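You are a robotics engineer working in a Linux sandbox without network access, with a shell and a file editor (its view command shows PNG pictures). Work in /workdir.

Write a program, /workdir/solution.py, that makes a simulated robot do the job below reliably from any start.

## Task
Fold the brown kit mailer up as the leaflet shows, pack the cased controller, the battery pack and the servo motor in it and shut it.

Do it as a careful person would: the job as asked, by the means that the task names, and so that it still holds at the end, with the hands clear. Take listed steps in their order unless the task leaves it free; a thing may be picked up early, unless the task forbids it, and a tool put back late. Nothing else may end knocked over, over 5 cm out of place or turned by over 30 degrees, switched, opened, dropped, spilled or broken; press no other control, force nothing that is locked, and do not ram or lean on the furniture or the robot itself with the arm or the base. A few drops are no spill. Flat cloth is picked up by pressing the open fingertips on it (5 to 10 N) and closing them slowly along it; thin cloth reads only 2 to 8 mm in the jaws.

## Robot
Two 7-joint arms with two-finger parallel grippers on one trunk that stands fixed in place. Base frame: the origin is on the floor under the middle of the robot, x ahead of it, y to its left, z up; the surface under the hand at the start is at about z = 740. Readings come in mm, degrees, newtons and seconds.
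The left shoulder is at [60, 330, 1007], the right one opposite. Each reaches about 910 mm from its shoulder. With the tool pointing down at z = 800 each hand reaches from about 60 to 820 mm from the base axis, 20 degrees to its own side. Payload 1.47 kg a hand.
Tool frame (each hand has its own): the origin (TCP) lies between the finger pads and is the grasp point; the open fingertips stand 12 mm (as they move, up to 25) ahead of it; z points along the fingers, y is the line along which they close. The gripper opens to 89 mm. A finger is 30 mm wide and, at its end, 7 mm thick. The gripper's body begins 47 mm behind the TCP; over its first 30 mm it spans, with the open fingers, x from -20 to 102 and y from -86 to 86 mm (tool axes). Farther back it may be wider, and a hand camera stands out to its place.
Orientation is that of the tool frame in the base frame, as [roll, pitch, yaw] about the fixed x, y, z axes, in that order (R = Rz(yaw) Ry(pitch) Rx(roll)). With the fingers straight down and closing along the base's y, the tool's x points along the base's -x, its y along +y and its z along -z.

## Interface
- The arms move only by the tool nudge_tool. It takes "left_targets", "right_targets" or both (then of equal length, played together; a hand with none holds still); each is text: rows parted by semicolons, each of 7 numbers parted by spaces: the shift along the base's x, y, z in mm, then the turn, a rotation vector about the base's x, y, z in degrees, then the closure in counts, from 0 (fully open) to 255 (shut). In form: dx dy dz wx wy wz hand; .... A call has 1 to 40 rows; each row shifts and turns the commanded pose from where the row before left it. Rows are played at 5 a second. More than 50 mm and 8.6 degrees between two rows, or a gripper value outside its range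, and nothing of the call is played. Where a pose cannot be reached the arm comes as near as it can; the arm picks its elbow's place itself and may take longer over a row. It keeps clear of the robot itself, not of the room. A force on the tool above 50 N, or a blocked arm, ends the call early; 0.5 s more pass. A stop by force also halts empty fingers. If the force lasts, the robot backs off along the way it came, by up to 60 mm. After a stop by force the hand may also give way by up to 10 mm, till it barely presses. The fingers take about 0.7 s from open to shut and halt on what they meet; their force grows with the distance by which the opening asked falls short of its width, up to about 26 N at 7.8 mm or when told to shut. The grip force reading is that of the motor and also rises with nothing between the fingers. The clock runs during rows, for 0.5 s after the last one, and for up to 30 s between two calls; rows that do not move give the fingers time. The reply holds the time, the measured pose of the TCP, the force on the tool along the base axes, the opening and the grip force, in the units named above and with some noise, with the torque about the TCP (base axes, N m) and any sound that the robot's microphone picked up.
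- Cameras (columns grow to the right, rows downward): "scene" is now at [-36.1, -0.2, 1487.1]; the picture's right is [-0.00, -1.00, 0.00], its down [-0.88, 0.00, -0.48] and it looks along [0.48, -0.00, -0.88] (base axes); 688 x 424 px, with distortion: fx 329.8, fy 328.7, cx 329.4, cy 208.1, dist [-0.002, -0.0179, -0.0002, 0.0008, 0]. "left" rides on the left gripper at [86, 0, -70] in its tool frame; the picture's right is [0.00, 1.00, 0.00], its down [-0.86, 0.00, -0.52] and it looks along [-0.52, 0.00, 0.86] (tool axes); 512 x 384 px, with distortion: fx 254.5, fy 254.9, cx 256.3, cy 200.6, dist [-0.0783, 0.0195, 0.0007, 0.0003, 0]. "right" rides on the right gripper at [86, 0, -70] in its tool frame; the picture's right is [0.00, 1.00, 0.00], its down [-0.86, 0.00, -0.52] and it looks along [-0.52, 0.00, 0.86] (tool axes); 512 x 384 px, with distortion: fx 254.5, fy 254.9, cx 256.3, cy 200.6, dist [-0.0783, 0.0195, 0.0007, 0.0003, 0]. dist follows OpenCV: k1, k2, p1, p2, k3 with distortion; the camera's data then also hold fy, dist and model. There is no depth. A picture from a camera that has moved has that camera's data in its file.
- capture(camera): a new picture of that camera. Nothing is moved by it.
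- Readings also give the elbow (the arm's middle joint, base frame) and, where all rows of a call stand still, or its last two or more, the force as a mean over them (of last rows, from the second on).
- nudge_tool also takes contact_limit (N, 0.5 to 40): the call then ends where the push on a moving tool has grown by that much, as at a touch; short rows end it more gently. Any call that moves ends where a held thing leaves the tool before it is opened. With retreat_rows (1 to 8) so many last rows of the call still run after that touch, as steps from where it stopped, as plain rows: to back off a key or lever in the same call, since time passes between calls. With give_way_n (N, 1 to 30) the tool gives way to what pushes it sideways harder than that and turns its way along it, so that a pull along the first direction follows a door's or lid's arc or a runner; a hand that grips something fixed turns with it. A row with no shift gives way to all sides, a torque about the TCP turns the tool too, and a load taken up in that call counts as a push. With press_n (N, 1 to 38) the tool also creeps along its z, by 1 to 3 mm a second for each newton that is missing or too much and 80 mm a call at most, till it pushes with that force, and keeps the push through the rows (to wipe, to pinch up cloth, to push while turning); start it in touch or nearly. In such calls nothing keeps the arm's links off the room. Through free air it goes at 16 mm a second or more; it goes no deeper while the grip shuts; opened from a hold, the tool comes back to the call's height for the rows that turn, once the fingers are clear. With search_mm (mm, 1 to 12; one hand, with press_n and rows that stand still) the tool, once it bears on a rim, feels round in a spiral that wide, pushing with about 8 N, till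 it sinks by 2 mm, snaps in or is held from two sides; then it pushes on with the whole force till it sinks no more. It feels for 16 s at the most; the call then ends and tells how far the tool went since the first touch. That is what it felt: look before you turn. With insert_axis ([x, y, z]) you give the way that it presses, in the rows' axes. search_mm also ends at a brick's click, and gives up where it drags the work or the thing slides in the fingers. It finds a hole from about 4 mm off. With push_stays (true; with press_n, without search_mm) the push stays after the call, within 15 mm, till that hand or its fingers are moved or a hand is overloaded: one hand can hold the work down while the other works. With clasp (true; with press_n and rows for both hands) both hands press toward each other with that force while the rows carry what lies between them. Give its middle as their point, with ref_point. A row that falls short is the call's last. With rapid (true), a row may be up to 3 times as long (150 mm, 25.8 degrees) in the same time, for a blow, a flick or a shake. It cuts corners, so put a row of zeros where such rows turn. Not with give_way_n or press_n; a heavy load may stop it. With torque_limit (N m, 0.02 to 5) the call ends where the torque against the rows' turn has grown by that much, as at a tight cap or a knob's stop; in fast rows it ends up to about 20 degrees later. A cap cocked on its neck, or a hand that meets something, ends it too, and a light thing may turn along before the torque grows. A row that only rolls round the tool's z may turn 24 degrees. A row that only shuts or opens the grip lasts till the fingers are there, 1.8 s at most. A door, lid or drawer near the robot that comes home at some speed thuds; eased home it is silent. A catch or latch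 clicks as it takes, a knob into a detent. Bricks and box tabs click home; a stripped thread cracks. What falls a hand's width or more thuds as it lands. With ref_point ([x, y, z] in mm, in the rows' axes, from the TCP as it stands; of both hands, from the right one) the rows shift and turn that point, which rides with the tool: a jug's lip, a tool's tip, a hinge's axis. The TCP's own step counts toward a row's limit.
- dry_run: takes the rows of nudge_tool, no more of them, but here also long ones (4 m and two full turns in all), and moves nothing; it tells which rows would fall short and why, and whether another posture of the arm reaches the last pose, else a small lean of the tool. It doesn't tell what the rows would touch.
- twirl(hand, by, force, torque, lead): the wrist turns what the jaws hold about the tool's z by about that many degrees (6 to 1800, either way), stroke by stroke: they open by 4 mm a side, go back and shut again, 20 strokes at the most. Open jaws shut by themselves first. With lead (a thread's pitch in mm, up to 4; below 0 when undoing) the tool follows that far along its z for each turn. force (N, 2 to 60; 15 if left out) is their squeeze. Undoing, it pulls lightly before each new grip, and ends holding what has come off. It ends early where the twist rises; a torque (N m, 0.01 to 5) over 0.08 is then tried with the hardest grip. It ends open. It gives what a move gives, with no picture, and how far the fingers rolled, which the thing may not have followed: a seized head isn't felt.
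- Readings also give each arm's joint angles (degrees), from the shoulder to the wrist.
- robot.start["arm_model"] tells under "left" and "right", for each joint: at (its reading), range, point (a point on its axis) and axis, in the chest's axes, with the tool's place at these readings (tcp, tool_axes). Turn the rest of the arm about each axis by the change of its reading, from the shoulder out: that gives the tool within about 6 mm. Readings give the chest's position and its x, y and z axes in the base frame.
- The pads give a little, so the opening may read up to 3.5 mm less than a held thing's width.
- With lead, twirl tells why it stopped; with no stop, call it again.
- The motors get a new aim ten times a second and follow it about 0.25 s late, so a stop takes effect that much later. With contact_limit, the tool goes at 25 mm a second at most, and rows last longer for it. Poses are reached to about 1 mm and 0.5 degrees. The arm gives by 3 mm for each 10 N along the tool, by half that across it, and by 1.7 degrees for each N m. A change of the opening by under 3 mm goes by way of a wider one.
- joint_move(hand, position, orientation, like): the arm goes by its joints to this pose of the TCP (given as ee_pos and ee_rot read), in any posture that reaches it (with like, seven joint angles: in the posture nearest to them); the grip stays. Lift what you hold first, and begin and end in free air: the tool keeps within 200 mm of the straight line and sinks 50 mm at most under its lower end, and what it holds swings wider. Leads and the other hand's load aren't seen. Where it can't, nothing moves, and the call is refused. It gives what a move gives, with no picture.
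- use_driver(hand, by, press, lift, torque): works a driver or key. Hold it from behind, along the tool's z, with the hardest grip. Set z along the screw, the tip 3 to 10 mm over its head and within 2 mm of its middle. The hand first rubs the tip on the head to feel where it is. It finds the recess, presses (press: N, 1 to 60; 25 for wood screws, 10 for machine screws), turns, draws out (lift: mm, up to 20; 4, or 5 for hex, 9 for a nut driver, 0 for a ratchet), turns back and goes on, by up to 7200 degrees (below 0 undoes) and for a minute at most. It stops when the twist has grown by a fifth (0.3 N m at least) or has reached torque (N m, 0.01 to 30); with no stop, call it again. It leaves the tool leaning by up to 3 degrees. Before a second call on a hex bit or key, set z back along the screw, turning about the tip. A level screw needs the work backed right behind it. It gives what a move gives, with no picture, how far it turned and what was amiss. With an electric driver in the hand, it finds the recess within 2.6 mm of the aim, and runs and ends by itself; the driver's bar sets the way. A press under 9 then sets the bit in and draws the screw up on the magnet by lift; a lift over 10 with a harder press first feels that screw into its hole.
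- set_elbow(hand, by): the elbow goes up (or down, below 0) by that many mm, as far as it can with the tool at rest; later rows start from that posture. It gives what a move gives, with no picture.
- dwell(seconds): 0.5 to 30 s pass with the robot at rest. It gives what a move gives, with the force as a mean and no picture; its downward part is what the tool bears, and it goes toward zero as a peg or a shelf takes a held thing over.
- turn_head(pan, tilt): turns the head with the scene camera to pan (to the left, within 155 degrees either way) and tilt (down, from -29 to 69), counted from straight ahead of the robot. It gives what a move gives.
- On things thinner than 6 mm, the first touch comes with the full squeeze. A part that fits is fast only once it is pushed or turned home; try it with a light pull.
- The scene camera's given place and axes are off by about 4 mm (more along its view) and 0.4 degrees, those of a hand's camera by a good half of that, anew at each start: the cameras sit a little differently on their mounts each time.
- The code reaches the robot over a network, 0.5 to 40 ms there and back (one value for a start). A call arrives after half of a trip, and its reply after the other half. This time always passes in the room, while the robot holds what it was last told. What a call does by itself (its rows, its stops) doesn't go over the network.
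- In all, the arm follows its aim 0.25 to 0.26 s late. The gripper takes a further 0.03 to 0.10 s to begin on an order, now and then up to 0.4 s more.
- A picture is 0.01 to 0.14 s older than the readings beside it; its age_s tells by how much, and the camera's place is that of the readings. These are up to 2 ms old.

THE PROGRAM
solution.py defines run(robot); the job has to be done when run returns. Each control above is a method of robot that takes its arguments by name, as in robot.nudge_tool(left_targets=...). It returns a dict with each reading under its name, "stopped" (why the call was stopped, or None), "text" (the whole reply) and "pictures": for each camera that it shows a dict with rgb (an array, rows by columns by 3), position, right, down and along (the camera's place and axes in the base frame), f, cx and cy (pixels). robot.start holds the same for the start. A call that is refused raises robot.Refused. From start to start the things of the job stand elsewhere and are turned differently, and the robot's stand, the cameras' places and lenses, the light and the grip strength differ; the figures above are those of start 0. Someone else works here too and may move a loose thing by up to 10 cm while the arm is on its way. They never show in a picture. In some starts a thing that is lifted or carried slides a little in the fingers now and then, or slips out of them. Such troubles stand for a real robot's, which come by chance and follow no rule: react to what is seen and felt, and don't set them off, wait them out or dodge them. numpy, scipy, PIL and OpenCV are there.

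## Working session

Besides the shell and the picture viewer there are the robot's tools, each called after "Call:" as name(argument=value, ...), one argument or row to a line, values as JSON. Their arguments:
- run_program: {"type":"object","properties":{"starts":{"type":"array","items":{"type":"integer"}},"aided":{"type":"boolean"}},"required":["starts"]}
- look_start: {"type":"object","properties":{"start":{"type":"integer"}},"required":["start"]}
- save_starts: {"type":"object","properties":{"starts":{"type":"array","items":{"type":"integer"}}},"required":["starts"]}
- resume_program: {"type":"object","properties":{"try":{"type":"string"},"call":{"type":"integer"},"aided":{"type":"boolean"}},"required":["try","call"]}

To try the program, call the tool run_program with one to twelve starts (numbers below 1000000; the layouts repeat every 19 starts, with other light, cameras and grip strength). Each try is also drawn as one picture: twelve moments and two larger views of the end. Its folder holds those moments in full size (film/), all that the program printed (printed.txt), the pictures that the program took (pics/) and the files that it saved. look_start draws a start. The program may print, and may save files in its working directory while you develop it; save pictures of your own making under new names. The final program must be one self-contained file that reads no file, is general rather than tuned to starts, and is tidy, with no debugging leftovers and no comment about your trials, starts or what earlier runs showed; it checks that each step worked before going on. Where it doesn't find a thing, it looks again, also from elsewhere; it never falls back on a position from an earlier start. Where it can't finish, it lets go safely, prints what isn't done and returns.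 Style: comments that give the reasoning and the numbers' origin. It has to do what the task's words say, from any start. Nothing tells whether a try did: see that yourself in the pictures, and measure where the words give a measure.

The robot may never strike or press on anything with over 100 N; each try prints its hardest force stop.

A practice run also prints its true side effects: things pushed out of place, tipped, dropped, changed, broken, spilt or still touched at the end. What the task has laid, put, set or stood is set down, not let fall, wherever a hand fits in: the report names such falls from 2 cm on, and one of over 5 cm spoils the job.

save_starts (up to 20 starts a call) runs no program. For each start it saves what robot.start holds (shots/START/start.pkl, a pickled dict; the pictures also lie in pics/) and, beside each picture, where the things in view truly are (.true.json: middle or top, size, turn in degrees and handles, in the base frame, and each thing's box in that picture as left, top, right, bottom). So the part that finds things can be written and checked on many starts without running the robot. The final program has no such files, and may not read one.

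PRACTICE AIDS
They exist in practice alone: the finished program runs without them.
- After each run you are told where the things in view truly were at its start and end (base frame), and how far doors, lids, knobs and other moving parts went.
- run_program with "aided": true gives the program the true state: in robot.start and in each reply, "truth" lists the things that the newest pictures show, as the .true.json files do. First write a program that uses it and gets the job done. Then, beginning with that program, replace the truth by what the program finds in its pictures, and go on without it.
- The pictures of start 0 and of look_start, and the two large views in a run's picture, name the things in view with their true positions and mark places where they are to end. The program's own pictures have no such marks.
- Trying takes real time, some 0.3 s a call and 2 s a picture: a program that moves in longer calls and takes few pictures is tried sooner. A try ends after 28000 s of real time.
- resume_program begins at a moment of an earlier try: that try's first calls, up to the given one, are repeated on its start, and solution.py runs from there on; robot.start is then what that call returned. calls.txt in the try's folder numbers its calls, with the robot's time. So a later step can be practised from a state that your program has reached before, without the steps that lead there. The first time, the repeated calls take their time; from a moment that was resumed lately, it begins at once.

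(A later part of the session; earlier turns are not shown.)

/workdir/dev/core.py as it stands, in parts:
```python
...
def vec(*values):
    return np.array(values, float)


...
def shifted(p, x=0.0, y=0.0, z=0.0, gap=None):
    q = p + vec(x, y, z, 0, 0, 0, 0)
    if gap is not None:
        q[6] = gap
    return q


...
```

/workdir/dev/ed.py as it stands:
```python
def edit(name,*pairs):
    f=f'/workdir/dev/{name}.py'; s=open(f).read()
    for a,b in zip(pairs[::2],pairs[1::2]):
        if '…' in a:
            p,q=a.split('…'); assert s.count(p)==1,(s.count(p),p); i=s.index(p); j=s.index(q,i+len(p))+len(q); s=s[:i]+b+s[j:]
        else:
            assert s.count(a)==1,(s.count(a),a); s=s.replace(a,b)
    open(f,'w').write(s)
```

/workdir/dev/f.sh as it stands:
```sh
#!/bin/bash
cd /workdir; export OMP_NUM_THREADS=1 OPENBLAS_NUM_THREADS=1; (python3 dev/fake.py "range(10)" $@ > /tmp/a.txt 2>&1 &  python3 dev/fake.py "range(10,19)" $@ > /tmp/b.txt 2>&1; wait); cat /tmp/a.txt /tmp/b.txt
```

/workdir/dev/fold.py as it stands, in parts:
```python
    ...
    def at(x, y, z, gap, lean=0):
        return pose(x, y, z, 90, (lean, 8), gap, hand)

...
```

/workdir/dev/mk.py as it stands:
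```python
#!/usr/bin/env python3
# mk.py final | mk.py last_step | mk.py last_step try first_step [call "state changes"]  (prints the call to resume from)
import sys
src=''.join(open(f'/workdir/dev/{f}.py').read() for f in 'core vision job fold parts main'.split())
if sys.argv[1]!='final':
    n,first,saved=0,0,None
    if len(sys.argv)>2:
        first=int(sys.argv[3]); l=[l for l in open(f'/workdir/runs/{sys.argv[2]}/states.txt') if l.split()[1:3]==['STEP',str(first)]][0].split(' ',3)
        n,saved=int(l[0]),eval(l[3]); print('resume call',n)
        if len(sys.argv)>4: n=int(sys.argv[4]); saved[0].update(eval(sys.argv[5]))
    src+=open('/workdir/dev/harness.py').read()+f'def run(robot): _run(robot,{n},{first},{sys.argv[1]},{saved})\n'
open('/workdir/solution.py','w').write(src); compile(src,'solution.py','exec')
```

Call:
resume_program(
  try="052_start8",
  call=168,
  aided=true,
)

```text
start 8: the program ran to its end; ended at 460 s after 31 calls; force stops 0; side effects: none; picture: runs/054_start8/film.png
truly, at the start (base frame, mm): brown kit mailer middle [436.0, -46.0, 741.0], turned -54.0 degrees; cased controller middle [428.0, -451.0, 749.0], turned 21.0 degrees; brown kit mailer inside top [439.0, -44.0, 743.0], turned -54.0 degrees; battery pack middle [569.0, 313.0, 748.0], turned 2.0 degrees; servo motor middle [482.0, 287.0, 750.0], turned -45.0 degrees; brown kit mailer right front ear middle [437.0, -199.0, 741.0], turned to -0.0 degrees (shut 90.0, open 0.0); brown kit mailer left back ear middle [435.0, 106.0, 741.0], turned to 0.0 degrees (shut 90.0, open 0.0); brown kit mailer left lid wing middle [512.0, 151.0, 741.0], turned to 0.0 degrees (shut 90.0, open 0.0); brown kit mailer left inner wall middle [315.0, 122.0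, 741.0], turned to 0.0 degrees (shut 90.0, open 0.0); brown kit mailer left wall top middle [336.0, 93.0, 741.0], turned to 0.0 degrees (shut 90.0, open 0.0); brown kit mailer right outer wall middle [515.0, -157.0, 741.0], turned to -0.0 degrees (shut 90.0, open 0.0); brown kit mailer left outer wall middle [357.0, 64.0, 741.0], turned to -0.0 degrees (shut 90.0, open 0.0); brown kit mailer front wall middle [364.0, -98.0, 741.0], turned to 0.0 degrees (shut 90.0, open 0.0); brown kit mailer right wall top middle [536.0, -186.0, 741.0], turned to 0.0 degrees (shut 90.0, open 0.0); brown kit mailer right inner wall middle [557.0, -215.0, 741.0], turned to 0.0 degrees (shut 90.0, open 0.0); brown kit mailer back wall middle [509.0, 5.0, 741.0], turned to -0.0 degrees (shut 90.0, open 0.0)
truly, at the end (base frame, mm): brown kit mailer middle [444.0, 0.0, 741.0], turned -89.0 degrees; cased controller middle [428.0, -451.0, 749.0], turned 21.0 degrees; brown kit mailer inside top [448.0, 0.0, 743.0], turned -89.0 degrees; battery pack middle [580.0, 360.0, 748.0], turned 3.0 degrees; servo motor middle [458.0, 361.0, 750.0], turned -47.0 degrees; brown kit mailer left lid wing middle [495.0, 116.0, 862.0], turned to 0.3 degrees (shut 90.0, open 0.0); brown kit mailer right lid wing middle [498.0, -116.0, 862.0], turned to -0.5 degrees (shut 90.0, open 0.0); brown kit mailer right wall top middle [445.0, -101.0, 807.0], turned to 82.1 degrees (shut 90.0, open 0.0); brown kit mailer tuck flap middle [492.0, 0.0, 945.0], turned to 1.4 degrees (shut 90.0, open 0.0); brown kit mailer left back ear middle [474.0, 103.0, 772.0], turned to 81.5 degrees (shut 90.0, open 0.0); brown kit mailer right outer wall middle [445.0, -104.0, 774.0], turned to 89.6 degrees (shut 90.0,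 open 0.0); brown kit mailer right inner wall middle [445.0, -97.0, 775.0], turned to 97.2 degrees (shut 90.0, open 0.0); brown kit mailer right back ear middle [476.0, -100.0, 772.0], turned to 89.5 degrees (shut 90.0, open 0.0); brown kit mailer left front ear middle [408.0, 102.0, 775.0], turned to 82.8 degrees (shut 90.0, open 0.0); brown kit mailer right front ear middle [411.0, -101.0, 775.0], turned to 89.5 degrees (shut 90.0, open 0.0); brown kit mailer left inner wall middle [441.0, 207.0, 743.0], turned to 0.3 degrees (shut 90.0, open 0.0)
truly, parts that move: brown kit mailer right front ear turns from 90 (shut) to 0 (open) degrees: -0 at the start, -0 to 90 on the way, 89.5 at the end; brown kit mailer left back ear turns from 90 (shut) to 0 (open) degrees: 0 at the start, 0 to 81.8 on the way, 81.5 at the end; brown kit mailer left lid wing turns from 90 (shut) to 0 (open) degrees: 0 at the start, 0 to 0.3 on the way, 0.3 at the end; brown kit mailer left inner wall turns from 90 (shut) to 0 (open) degrees: 0 at the start, 0 to 0.3 on the way, 0.3 at the end; brown kit mailer left wall top turns from 90 (shut) to 0 (open) degrees: 0 at the start, 0 to 0.7 on the way, 0.7 at the end; brown kit mailer right outer wall turns from 90 (shut) to 0 (open) degrees: -0 at the start, -0 to 90.4 on the way, 89.6 at the end; brown kit mailer left outer wall turns from 90 (shut) to 0 (open) degrees: -0 at the start, -0 to -0 on the way, -0 at the end; brown kit mailer front wall turns from 90 (shut) to 0 (open) degrees: 0 at the start, 0 to 89.8 on the way, 85.2 at the end
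```

```bash
cd /workdir; cat runs/054*/log.txt | cut -c1-170 | head -30
```

```text
== 6 lock the right side wall call 171
172 t396 bring r(-58 -60 27) F F=84 B=90 lid=1 tk=2 lfe=83 rfe=90 lbe=82 rbe=90 ro=90 rt=69 ri=109 box(442 0 741 y0 t0)
173 t398 bring r(-58 -60 27) F w2.8 F=90 box(441 -1 742 y0 t0)
174 t399 bring r(-57 -60 27) F w2.8 box(439 0 742 y0 t0)
175 t402 hold_by_flap l(119 56 204) F 
176 t405 hold_by_flap l(89 55 244) F(0.3 -1.3 0.1) 
177 t408 hold_by_flap l(27 55 206) F 
178 t410 hold_by_flap l(49 55 206) F w2.7 tk=4 ro=88 rt=63 ri=92
179 t412 let_go r(-58 -80 117) F F=87 lid=3 tk=2 rfe=84 rbe=87 ro=51 rt=50 ri=64 box(444 -2 742 y1 t0)
180 t414 lock_side_wa r(-71 -241 109) F box(444 -1 742 y1 t0)
181 SEEN F=91 B=91 lfe=85 rfe=84 lbe=83 rbe=80 box(445.6 -1.7 y0.5 t-1) mis0.000 | TRUE F=87 B=91 lid=3 tk=2 lfe=83 rfe=84 lbe=82 rbe=87 ro=51 rt=50 ri=64 box(444 -1 742 
183 t424 gather_side_ r(-18 -173 60) F box(444 -1 742 y0 t0)
184 t428 gather_side_ r(-19 -81 61) F(-0.6 -0.9 -1.6) F=85 lid=4 rfe=88 rbe=89 ro=80 box(442 -1 744 y0 t2)
185 t432 lock_side_wa r(-18 -91 17) F lid=2 rfe=89 ro=88 rt=69 ri=89 box(444 -1 742 y1 t0)
186 t435 lock_side_wa r(-19 -100 19) F w9.4 ro=90 ri=111 box(443 -2 742 y1 t0)
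187 t437 lock_side_wa r(-19 -99 17) F(0.3 1.9 3.4) w9.4 box(443 -1 741 y1 t0)
188 t440 lock_side_wa r(-19 -100 10) F(-0.3 1.7 1.0) rt=75 ri=105 box(444 -2 742 y1 t0)
189 t443 lock_side_wa r(-19 -100 73) F box(443 -1 742 y1 t0)
190 t445 lock_side_wa r(-18 -98 70) F(-2.9 -0.9 12.4) rt=82 ri=98 box(444 0 741 y1 t0) heard: click, click
191 t447 lock_side_wa r(-42 -243 179) F box(444 -1 742 y1 t0)
192 t450 let_go l(44 69 297) F box(444 0 741 y1 t0)
199 SEEN F=85 B=91 lfe=85 rfe=82 lbe=82 rbe=82 box(443.8 -1.4 y0.6 t0) mis0.000 | TRUE F=85 B=91 lid=1 tk=1 lfe=83 rfe=90 lbe=82 rbe=90 ro=90 rt=82 ri=97 box(444 0 741 y1
== END F=85 B=91 lid=1 tk=1 lfe=83 rfe=90 lbe=82 rbe=90 ro=90 rt=82 ri=97 box(444 0 741 y1 t0)
```

```bash
cd /workdir; python3 - <<'E'
import sys; sys.path.insert(0,'dev'); from ed import edit
edit('fold','((5.5, 20), (9, 15))','((5.5, 20), (9, 13.5))','shifted(eased, z=-5)','shifted(eased, z=-6.5)')
edit('fake',"Arms.force=lambda s,h: vec(-8,0,0)","Arms.force=lambda s,h: vec(8*np.sign(s.at(h)[0]),0,0)")
E
dev/f.sh | cut -c1-115; dev/mk.py 99; cat > dev/s.sh <<'E'
#!/bin/bash
# summary of a run number
cd /workdir; for d in runs/$1_*; do echo "## $d"; grep -E "^!!|^== END|^== [0-9]" $d/log.txt | awk '/^== [0-9]/{s=$2; next} {print "  ["s"] "$0}' | sed 's/ [lr][fb]e=90//g; s/ [lr]o=90//g' | cut -c1-${2:-150}; grep ITEMS $d/log.txt | tail -1; done
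E
chmod +x dev/s.sh
```

```text
0 clear 30 plug-wr6 raise_lid:126 | J7 180 bring:29 | J6 19 pack:118  g[404 343]>[399 399]
1 clear 30 plug-wr6 raise_lid:126 | J7 170 shut_lid:308 | J6 17 fold_front_wall:96  g[544 235]>[540 360] y[409 290]
2 clear 30 plug-wr6 raise_lid:126 | J7 170 shut_lid:308 | J6 19 hold_down:16  b[ 663 -156]>[ 619 -359]
3 clear 30 plug-wr6 raise_lid:126 | J7 170 shut_lid:308 | J6 11 fold_front_wall:96  g[405 164]>[400 360] y[304 238]
4 clear 30 wr6-plug raise_lid:126 | J7 178 bring:29 | J6 19 pack:118  b[ 609 -283]>[ 600 -360] g[473 210]>[479 359]
5 clear 30 wr6-plug raise_lid:126 | J7 170 shut_lid:308 | J6 13 fold_front_wall:96  b[ 507 -214]>[ 500 -359] y[730 
6 clear 30 plug-wr6 raise_lid:126 | J7 170 shut_lid:308 | J6 15 fold_front_wall:96  g[462 192]>[460 360] y[574 224]
7 clear 30 wr6-plug raise_lid:126 | J7 170 shut_lid:308 | J6 13 fold_front_wall:96  b[ 336 -272]>[ 340 -359] y[629 
8 clear 30 plug-wr6 raise_lid:126 | J7 170 shut_lid:308 | J6 11 fold_front_wall:96  g[569 313]>[580 360] y[482 287]
9 clear 30 wr6-plug raise_lid:126 | J7 170 shut_lid:308 | J6 20 hold_down:16  g[459 218]>[380 359]
10 clear 30 plug-wr6 raise_lid:126 | J7 170 shut_lid:308 | J6 13 fold_front_wall:96  b[ 415 -284]>[ 420 -359] y[318
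11 clear 30 wr6-plug raise_lid:126 | J7 170 shut_lid:308 | J6 16 fold_front_wall:96  b[ 489 -306]>[ 480 -359] g[672
12 clear 18 wr6-fore let_go:9 | J7 176 bring:29 | J6 19 pack:118  g[457 275]>[459 360] y[543 129]>[579 359]
13 clear 30 wr6-plug raise_lid:126 | J7 170 shut_lid:308 | J6 10 fold_front_wall:96  b[ 354 -233]>[ 359 -359]
14 clear 30 wr6-plug raise_lid:126 | J7 169 shut_lid:308 | J6 19 pack:118  g[684 242]>[619 360] y[494 297]>[500 360
15 clear 30 plug-wr6 raise_lid:126 | J7 170 shut_lid:308 | J6 13 fold_front_wall:96 | IK 0.046 fold_front_wall:95 g
16 clear 30 wr6-plug raise_lid:126 | J7 170 shut_lid:308 | J6 17 set_down:53  b[ 474 -307]>[ 479 -359] g[588 271]>[
17 clear 30 wr6-plug raise_lid:126 | J7 171 shut_lid:308 | J6 14 fold_front_wall:96  b[ 495 -227]>[ 499 -360] g[534
18 clear 30 plug-wr6 raise_lid:126 | J7 170 shut_lid:308 | J6 11 fold_front_wall:96  g[417 220]>[360 360] y[465 320
```

```bash
cd /workdir; ls dev; wc -l dev/*.py
```

```text
core.py
core_v1.py
core_v2.py
crop.py
e1.py
e2.py
e2_backlift.py
e3.py
e4.py
e5.py
e6.py
e7.py
ed.py
f.sh
fake.py
fold.py
harness.py
harness_v1.py
job.py
kin.py
l.sh
lib0.py
lib1.py
main.py
mk.py
mk.sh
mont.py
parts.py
rect.py
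s.sh
stages.py
stages_v1.py
stages_v2.py
top.py
vision.py
vision_v1.py
vt.py
vt1.py
x.py
y.py
   196 dev/core.py
   182 dev/core_v1.py
   191 dev/core_v2.py
    13 dev/crop.py
    20 dev/e1.py
    20 dev/e2.py
    20 dev/e2_backlift.py
    17 dev/e3.py
    21 dev/e4.py
    16 dev/e5.py
    30 dev/e6.py
    16 dev/e7.py
     8 dev/ed.py
    33 dev/fake.py
   315 dev/fold.py
    71 dev/harness.py
    45 dev/harness_v1.py
   118 dev/job.py
    78 dev/kin.py
    23 dev/lib0.py
   100 dev/lib1.py
    48 dev/main.py
    12 dev/mk.py
    14 dev/mont.py
   125 dev/parts.py
    13 dev/rect.py
   265 dev/stages.py
   266 dev/stages_v1.py
   265 dev/stages_v2.py
    17 dev/top.py
   210 dev/vision.py
   197 dev/vision_v1.py
    10 dev/vt.py
     9 dev/vt1.py
    11 dev/x.py
     6 dev/y.py
  3001 total
```

```bash
cd /workdir; cat dev/core.py dev/job.py
```

```text
import re
from collections import namedtuple
from contextlib import suppress

import cv2
import numpy as np
from numpy.linalg import norm
from scipy.optimize import least_squares
from scipy.spatial.transform import Rotation

LEFT, RIGHT = 1, -1
NAME = {LEFT: "left", RIGHT: "right"}
SHOULDER = {LEFT: (60, 330), RIGHT: (60, -330)}
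CARD, TABLE = 2.9, 740
HALF_X, HALF_Y, WALL = 56.5, 103.3, 65

Part = namedtuple("Part", "name colour coloured_area length width height")
CONTROLLER = Part("cased controller", "blue", 72 * 46, 72, 46, 18)
BATTERY = Part("battery pack", "green", 56 * 52, 56, 52, 17)
SERVO = Part("servo motor", "yellow", 32 * 15, 54, 43, 20)
PARTS = CONTROLLER, BATTERY, SERVO


def vec(*values):
    return np.array(values, float)


def sin(degrees):
    return np.sin(np.radians(degrees))


def cos(degrees):
    return np.cos(np.radians(degrees))


def turn(x=0.0, y=0.0, z=0.0):
    """Matrix of a rotation vector given in degrees."""
    return Rotation.from_rotvec([x, y, z], degrees=True).as_matrix()


def pose(x, y, z, cam, lean=(0, 0), gap=0, side=LEFT):
    """A hand's pose: the point between its fingertips, the azimuth on which its camera
    stands out, the lean of its body toward +x and +y, and the opening.
    With side=RIGHT the pose is mirrored in the plane y = 0."""
    return vec(x, side * y, z, side * cam, lean[0], side * lean[1], gap)


def shifted(p, x=0.0, y=0.0, z=0.0, gap=None):
    q = p + vec(x, y, z, 0, 0, 0, 0)
    if gap is not None:
        q[6] = gap
    return q


def attitude(p):
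    return turn(-p[5], p[4]) @ turn(z=p[3]) @ np.diag([1.0, -1.0, -1.0])


def tip_ahead(gap):
    """The fingers ride on 55 mm links: their tips are 12 mm (open) to 24.5 mm ahead of the TCP."""
    return np.sqrt(55.0 ** 2 - (gap / 2 - 9.0) ** 2) - 29.9


class Frame:
    """A level frame on the table, given in the robot's base frame."""

    def __init__(self, x=0.0, y=0.0, yaw=0.0):
        self.origin, self.yaw, self.axes = vec(x, y, TABLE), yaw, turn(z=yaw)

    def to_base(self, p):
        return np.r_[self.origin + self.axes @ p[:3], p[3] + self.yaw, self.axes[:2, :2] @ p[4:6], p[6]]

    def from_base(self, p):
        return np.r_[(p[:3] - self.origin) @ self.axes, p[3] - self.yaw, p[4:6] @ self.axes[:2, :2], p[6]]


class Trouble(Exception):
    """A step did not work."""


class Arms:
    """Moves the fingertips along paths given in self.frame."""

    def __init__(self, robot):
        self.robot, self.reading = robot, robot.start
        self.frame = Frame()
        self.heard = ""
        self.aim = {}
        for hand in NAME:
            self.aim[hand] = self._measured(hand, min(self.opening(hand), 89))

    def opening(self, hand):
        return self.reading[NAME[hand] + "_gripper_width"]

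    def _base_force(self, hand):
        name = NAME[hand]
        return np.array(self.reading.get(name + "_mean force", self.reading[name + "_ft_force"]))

    def force(self, hand):
        return self._base_force(hand) @ self.frame.axes

    @staticmethod
    def _unwrapped(hand, p):
        # The last joint cannot pass the azimuth at which the camera points back along the
        # forearm, some 145 degrees to the hand's own side, so azimuths are counted from there.
        p[3] = hand * ((hand * p[3] - 145) % 360 - 215)
        return p

    def _measured(self, hand, gap, unloaded=True):
        axes = Rotation.from_euler("xyz", self.reading[NAME[hand] + "_ee_rot"], degrees=True).as_matrix()
        tip = self.reading[NAME[hand] + "_ee_pos"] + axes[:, 2] * tip_ahead(gap)
        if unloaded:
            # The arm gives 0.3 mm/N along the tool and half that across it.
            tip = tip - axes @ (self._base_force(hand) @ axes * vec(0.15, 0.15, 0.3))
        up = -axes[:, 2]
        level = max(np.hypot(up[0], up[1]), 1e-9)
        lean = up[:2] / level * np.degrees(np.arctan2(level, up[2]))
        cam = turn(lean[1], -lean[0]) @ axes[:, 0]
        return self._unwrapped(hand, np.r_[tip, np.degrees(np.arctan2(cam[1], cam[0])), lean, gap])

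    def at(self, hand):
        """The pose that the hand was last told to take."""
        return self.frame.from_base(self.aim[hand])

    def tip(self, hand):
        """Where the fingertips really are."""
        return self.frame.from_base(self._measured(hand, self.opening(hand), unloaded=False))[:3]

    def _steps(self, hands, goals, step):
        """Cuts the way through the goals (goals by hands by 7) into the poses of single rows."""
        steps = [np.array([self.aim[hand] for hand in hands])]
        for goal in goals:
            change = goal - steps[-1]
            count = max(norm(change[:, :3], axis=1).max() / step, norm(change[:, 3:6], axis=1).max() / 7.5)
            steps += list(np.linspace(steps[-1], goal, max(int(np.ceil(count - 0.05)), 1) + 1)[1:])
        return np.array(steps[1:])

    @staticmethod
    def _row(p, q):
        before, after = attitude(p), attitude(q)
        shift = q[:3] - after[:, 2] * tip_ahead(q[6]) - p[:3] + before[:, 2] * tip_ahead(p[6])
        spin = Rotation.from_matrix(after @ before.T).as_rotvec(degrees=True)
        return "%.3f %.3f %.3f %.3f %.3f %.3f %d" % (*shift, *spin, round(255 * (1 - q[6] / 89)))

    def move_both(self, paths, step=28, rest=0, carrying=False, **options):
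        """Plays a path (a pose or a list of poses) for each hand, at most `step` mm a row,
        then `rest` still rows. Returns whether a contact_limit ended it."""
        paths = {hand: np.atleast_2d(path) for hand, path in paths.items()}
        steps = np.array([[self._unwrapped(hand, self.frame.to_base(path[min(i, len(path) - 1)]))
                           for hand, path in paths.items()] for i in range(max(map(len, paths.values())) + rest)])
        while len(steps):
            steps = self._steps(paths, steps, step)
            targets = {}
            for i, hand in enumerate(paths):
                way = [self.aim[hand], *steps[:40, i]]
                targets[NAME[hand] + "_targets"] = ";".join(map(self._row, way, way[1:]))
            self.reading = self.robot.nudge_tool(**targets, **options)
            self.heard += self.reading["text"]
            stopped, short = self.reading["stopped"], "out of reach" in self.reading["text"]
            last_row = re.search(r"in row (\d+)", stopped or "")
            played = min(max(int(last_row[1]), 1) if last_row else 40, len(steps))
            for i, hand in enumerate(paths):
                told = steps[played - 1, i]
                now = self._measured(hand, told[6], unloaded=not stopped)
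                at_rest = rest and played == len(steps) and norm(self.force(hand)) < 1.5
                # Rows are relative, so the aim is taken anew from the readings wherever they tell it.
                if stopped or short or at_rest:
                    self.aim[hand] = now
                else:
                    self.aim[hand] = np.r_[now[:3], told[3:]] if "press_n" in options else told
            steps = steps[played:]
            if stopped and "left the tool" in stopped and not carrying:
                continue  # card that gives way between the fingers reads like a lost load
            if short or (stopped and ("contact_limit" not in options or "left the tool" in stopped)):
                raise Trouble(stopped or "a pose is out of reach")
            if stopped:
                return True
        return False

    def move(self, hand, path, step=28, rest=0, **options):
        return self.move_both({hand: path}, step, rest, **options)

    def wait(self, hand, seconds):
        self.move(hand, self.at(hand), rest=round(5 * seconds) - 1)

    def press(self, hand, newtons, along=(0, 0, -1), path=None, step=28, rest=6):
        """Pushes with a set force, standing still or along a short path."""
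        axis = self.frame.axes @ along / norm(along)
        self.move(hand, self.at(hand) if path is None else path, step, rest,
                  press_n=newtons, insert_axis=axis.tolist())

    def unwind(self, hand):
        """Brings an arm to its plain posture: elbow up and the last joint in mid range."""
        self.reading = self.robot.joint_move(hand=NAME[hand], position=[420, hand * 300, 1020],
                                             orientation=[180, 0, 0], like=[5, -20, 0, 128, 0, 72, 5])
        self.aim[hand] = self._measured(hand, self.aim[hand][6])


# ---------------------------------------------------------------- keeping track of things

# What a fit may adjust, with the spread expected of each (mm or degrees).
PLACE = {"x": 10, "y": 10, "yaw": 3}
MOUNTS = {(camera, i): spread if i < 3 else spread / 10
          for camera, spread in (("scene", 3), ("left", 1.8), ("right", 1.8)) for i in range(6)}
CREASES = dict.fromkeys(["front", "back", "lid", "flap"] + [
    f"{side} {panel}" for side in NAME.values() for panel in ("front ear", "back ear", "wing")], 6)


class Job(Arms):
    """The robot with what it has seen. self.frame is the mailer's unless a part is being handled."""

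    def __init__(self, robot):
        super().__init__(robot)
        self.state = {"x": 450, "y": 0, "yaw": 0}
        self.views, self.table, self.loaded = {}, None, None

    def note(self, changes):
        self.state = {**self.state, **changes}
        self.frame = Frame(self.state["x"], self.state["y"], self.state["yaw"])

    def angle(self, crease):
        return self.state.get(crease, 0)

    def look(self, camera):
        self.views[camera] = View(camera, self.robot.capture(camera=camera)["pictures"][camera])
        return self.views[camera]

    def overview(self):
        """A picture of the whole table, with the hands out of the way."""
        self.frame = Frame()
        for hand in NAME:
            self.unwind(hand)
        self.move_both({hand: pose(300, 450, 260, 0, side=hand) for hand in NAME}, step=45, rest=1)
        return self.look("scene")

    def hover(self, cam):
        """Pictures from both hands, held over the mailer's two sides. They turn only half as far
        as the mailer is turned, which keeps both of them in reach."""
        self.frame = Frame(self.state["x"], self.state["y"], self.state["yaw"] / 2)
        self.move_both({hand: pose(20, 195, 195, cam, gap=89, side=hand) for hand in NAME}, step=45, rest=2)
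        return [self.look(name) for name in NAME.values()]

    def survey(self):
        """Finds the table and the flat blank. Five pictures of that known shape also tell how each
        camera sits on its mount, which brings the error from 10 mm down to 1 mm."""
        scene = self.overview()
        self.note(fit([scene], seek_mailer(scene, self.state), PLACE)[0])
        if scene.misfit(self.state) > 0.04:
            self.robot.turn_head(pan=np.degrees(np.arctan2(self.state["y"], self.state["x"])), tilt=58)
            raise Trouble("the flat mailer is not to be seen")
        views = [scene] + self.hover(-90) + self.hover(90)
        state = fit(views, self.state, {**PLACE, **MOUNTS}, (16, 8, 4, 3))[0]
        if max(view.misfit(state) for view in views) > 0.04:
            raise Trouble("the pictures of the flat mailer do not agree")
        self.note(state)
        self.views["scene"], self.table = scene, table_outline(scene, state)

    def locate(self, views=None, creases=()):
        """Finds the mailer anew, first near where it was, then all over the table. The angles of
        `creases` are sought over their whole range."""
        views = views or [self.look("scene")]
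        for everywhere in (False, True):
            state = fit(views, seek_mailer(views[0], self.state) if everywhere else self.state, PLACE, (16, 8))[0]
            for crease in creases:
                state[crease] = crease_angle(views, state, crease)
            state, matched = fit(views, state, {**PLACE, **CREASES, "rock": 1})
            if matched > 150 and views[0].misfit(state) < 0.03:
                return self.note(state)
        raise Trouble("the mailer does not look as it should")

    def inspect(self, creases=()):
        """Looks at the mailer with all three cameras. The hands must be clear of it."""
        def up_and_out(hand):
            x, y, z, cam = self.at(hand)[:4]
            return pose(x, hand * max(hand * y, 195), max(z, 195), cam, gap=self.at(hand)[6])

        self.move_both({hand: up_and_out(hand) for hand in NAME}, step=45)
        for hand in NAME:
            self.unwind(hand)
        from_above = self.hover(90)
        self.locate([self.look("scene")] + from_above, creases)

    def confirm(self, angles, slack=20):
        """Checks that creases rest no more than `slack` degrees short of the given angles."""
        self.note(angles)
        self.inspect(angles)
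        for crease, angle in angles.items():
            if self.angle(crease) < angle - slack:
                raise Trouble(f"the {crease} crease has sprung back to {self.angle(crease):.0f} degrees")

    def edge(self):
        """The x of the table's near edge."""
        return self.table[:, 0].min()

    def inside_table(self, spot):
        return cv2.pointPolygonTest(self.table, (spot[0], spot[1]), True)

    def find(self, part):
        """Where a part lies on the table: from the last picture, else with the hands out of the way
        and then with the head turned."""
        def pictures():
            yield self.views["scene"]
            yield self.overview()
            for pan in (30, -30):
                self.robot.turn_head(pan=pan, tilt=58)
                view = self.look("scene")
                self.robot.turn_head(pan=0, tilt=58)
                yield view

        for view in pictures():
            for spot in spots_like(view, self.state, part, (500, 0), 690):
                if self.inside_table(spot) > 0:
                    return spot
        raise Trouble(f"the {part.name} is not to be seen")
```

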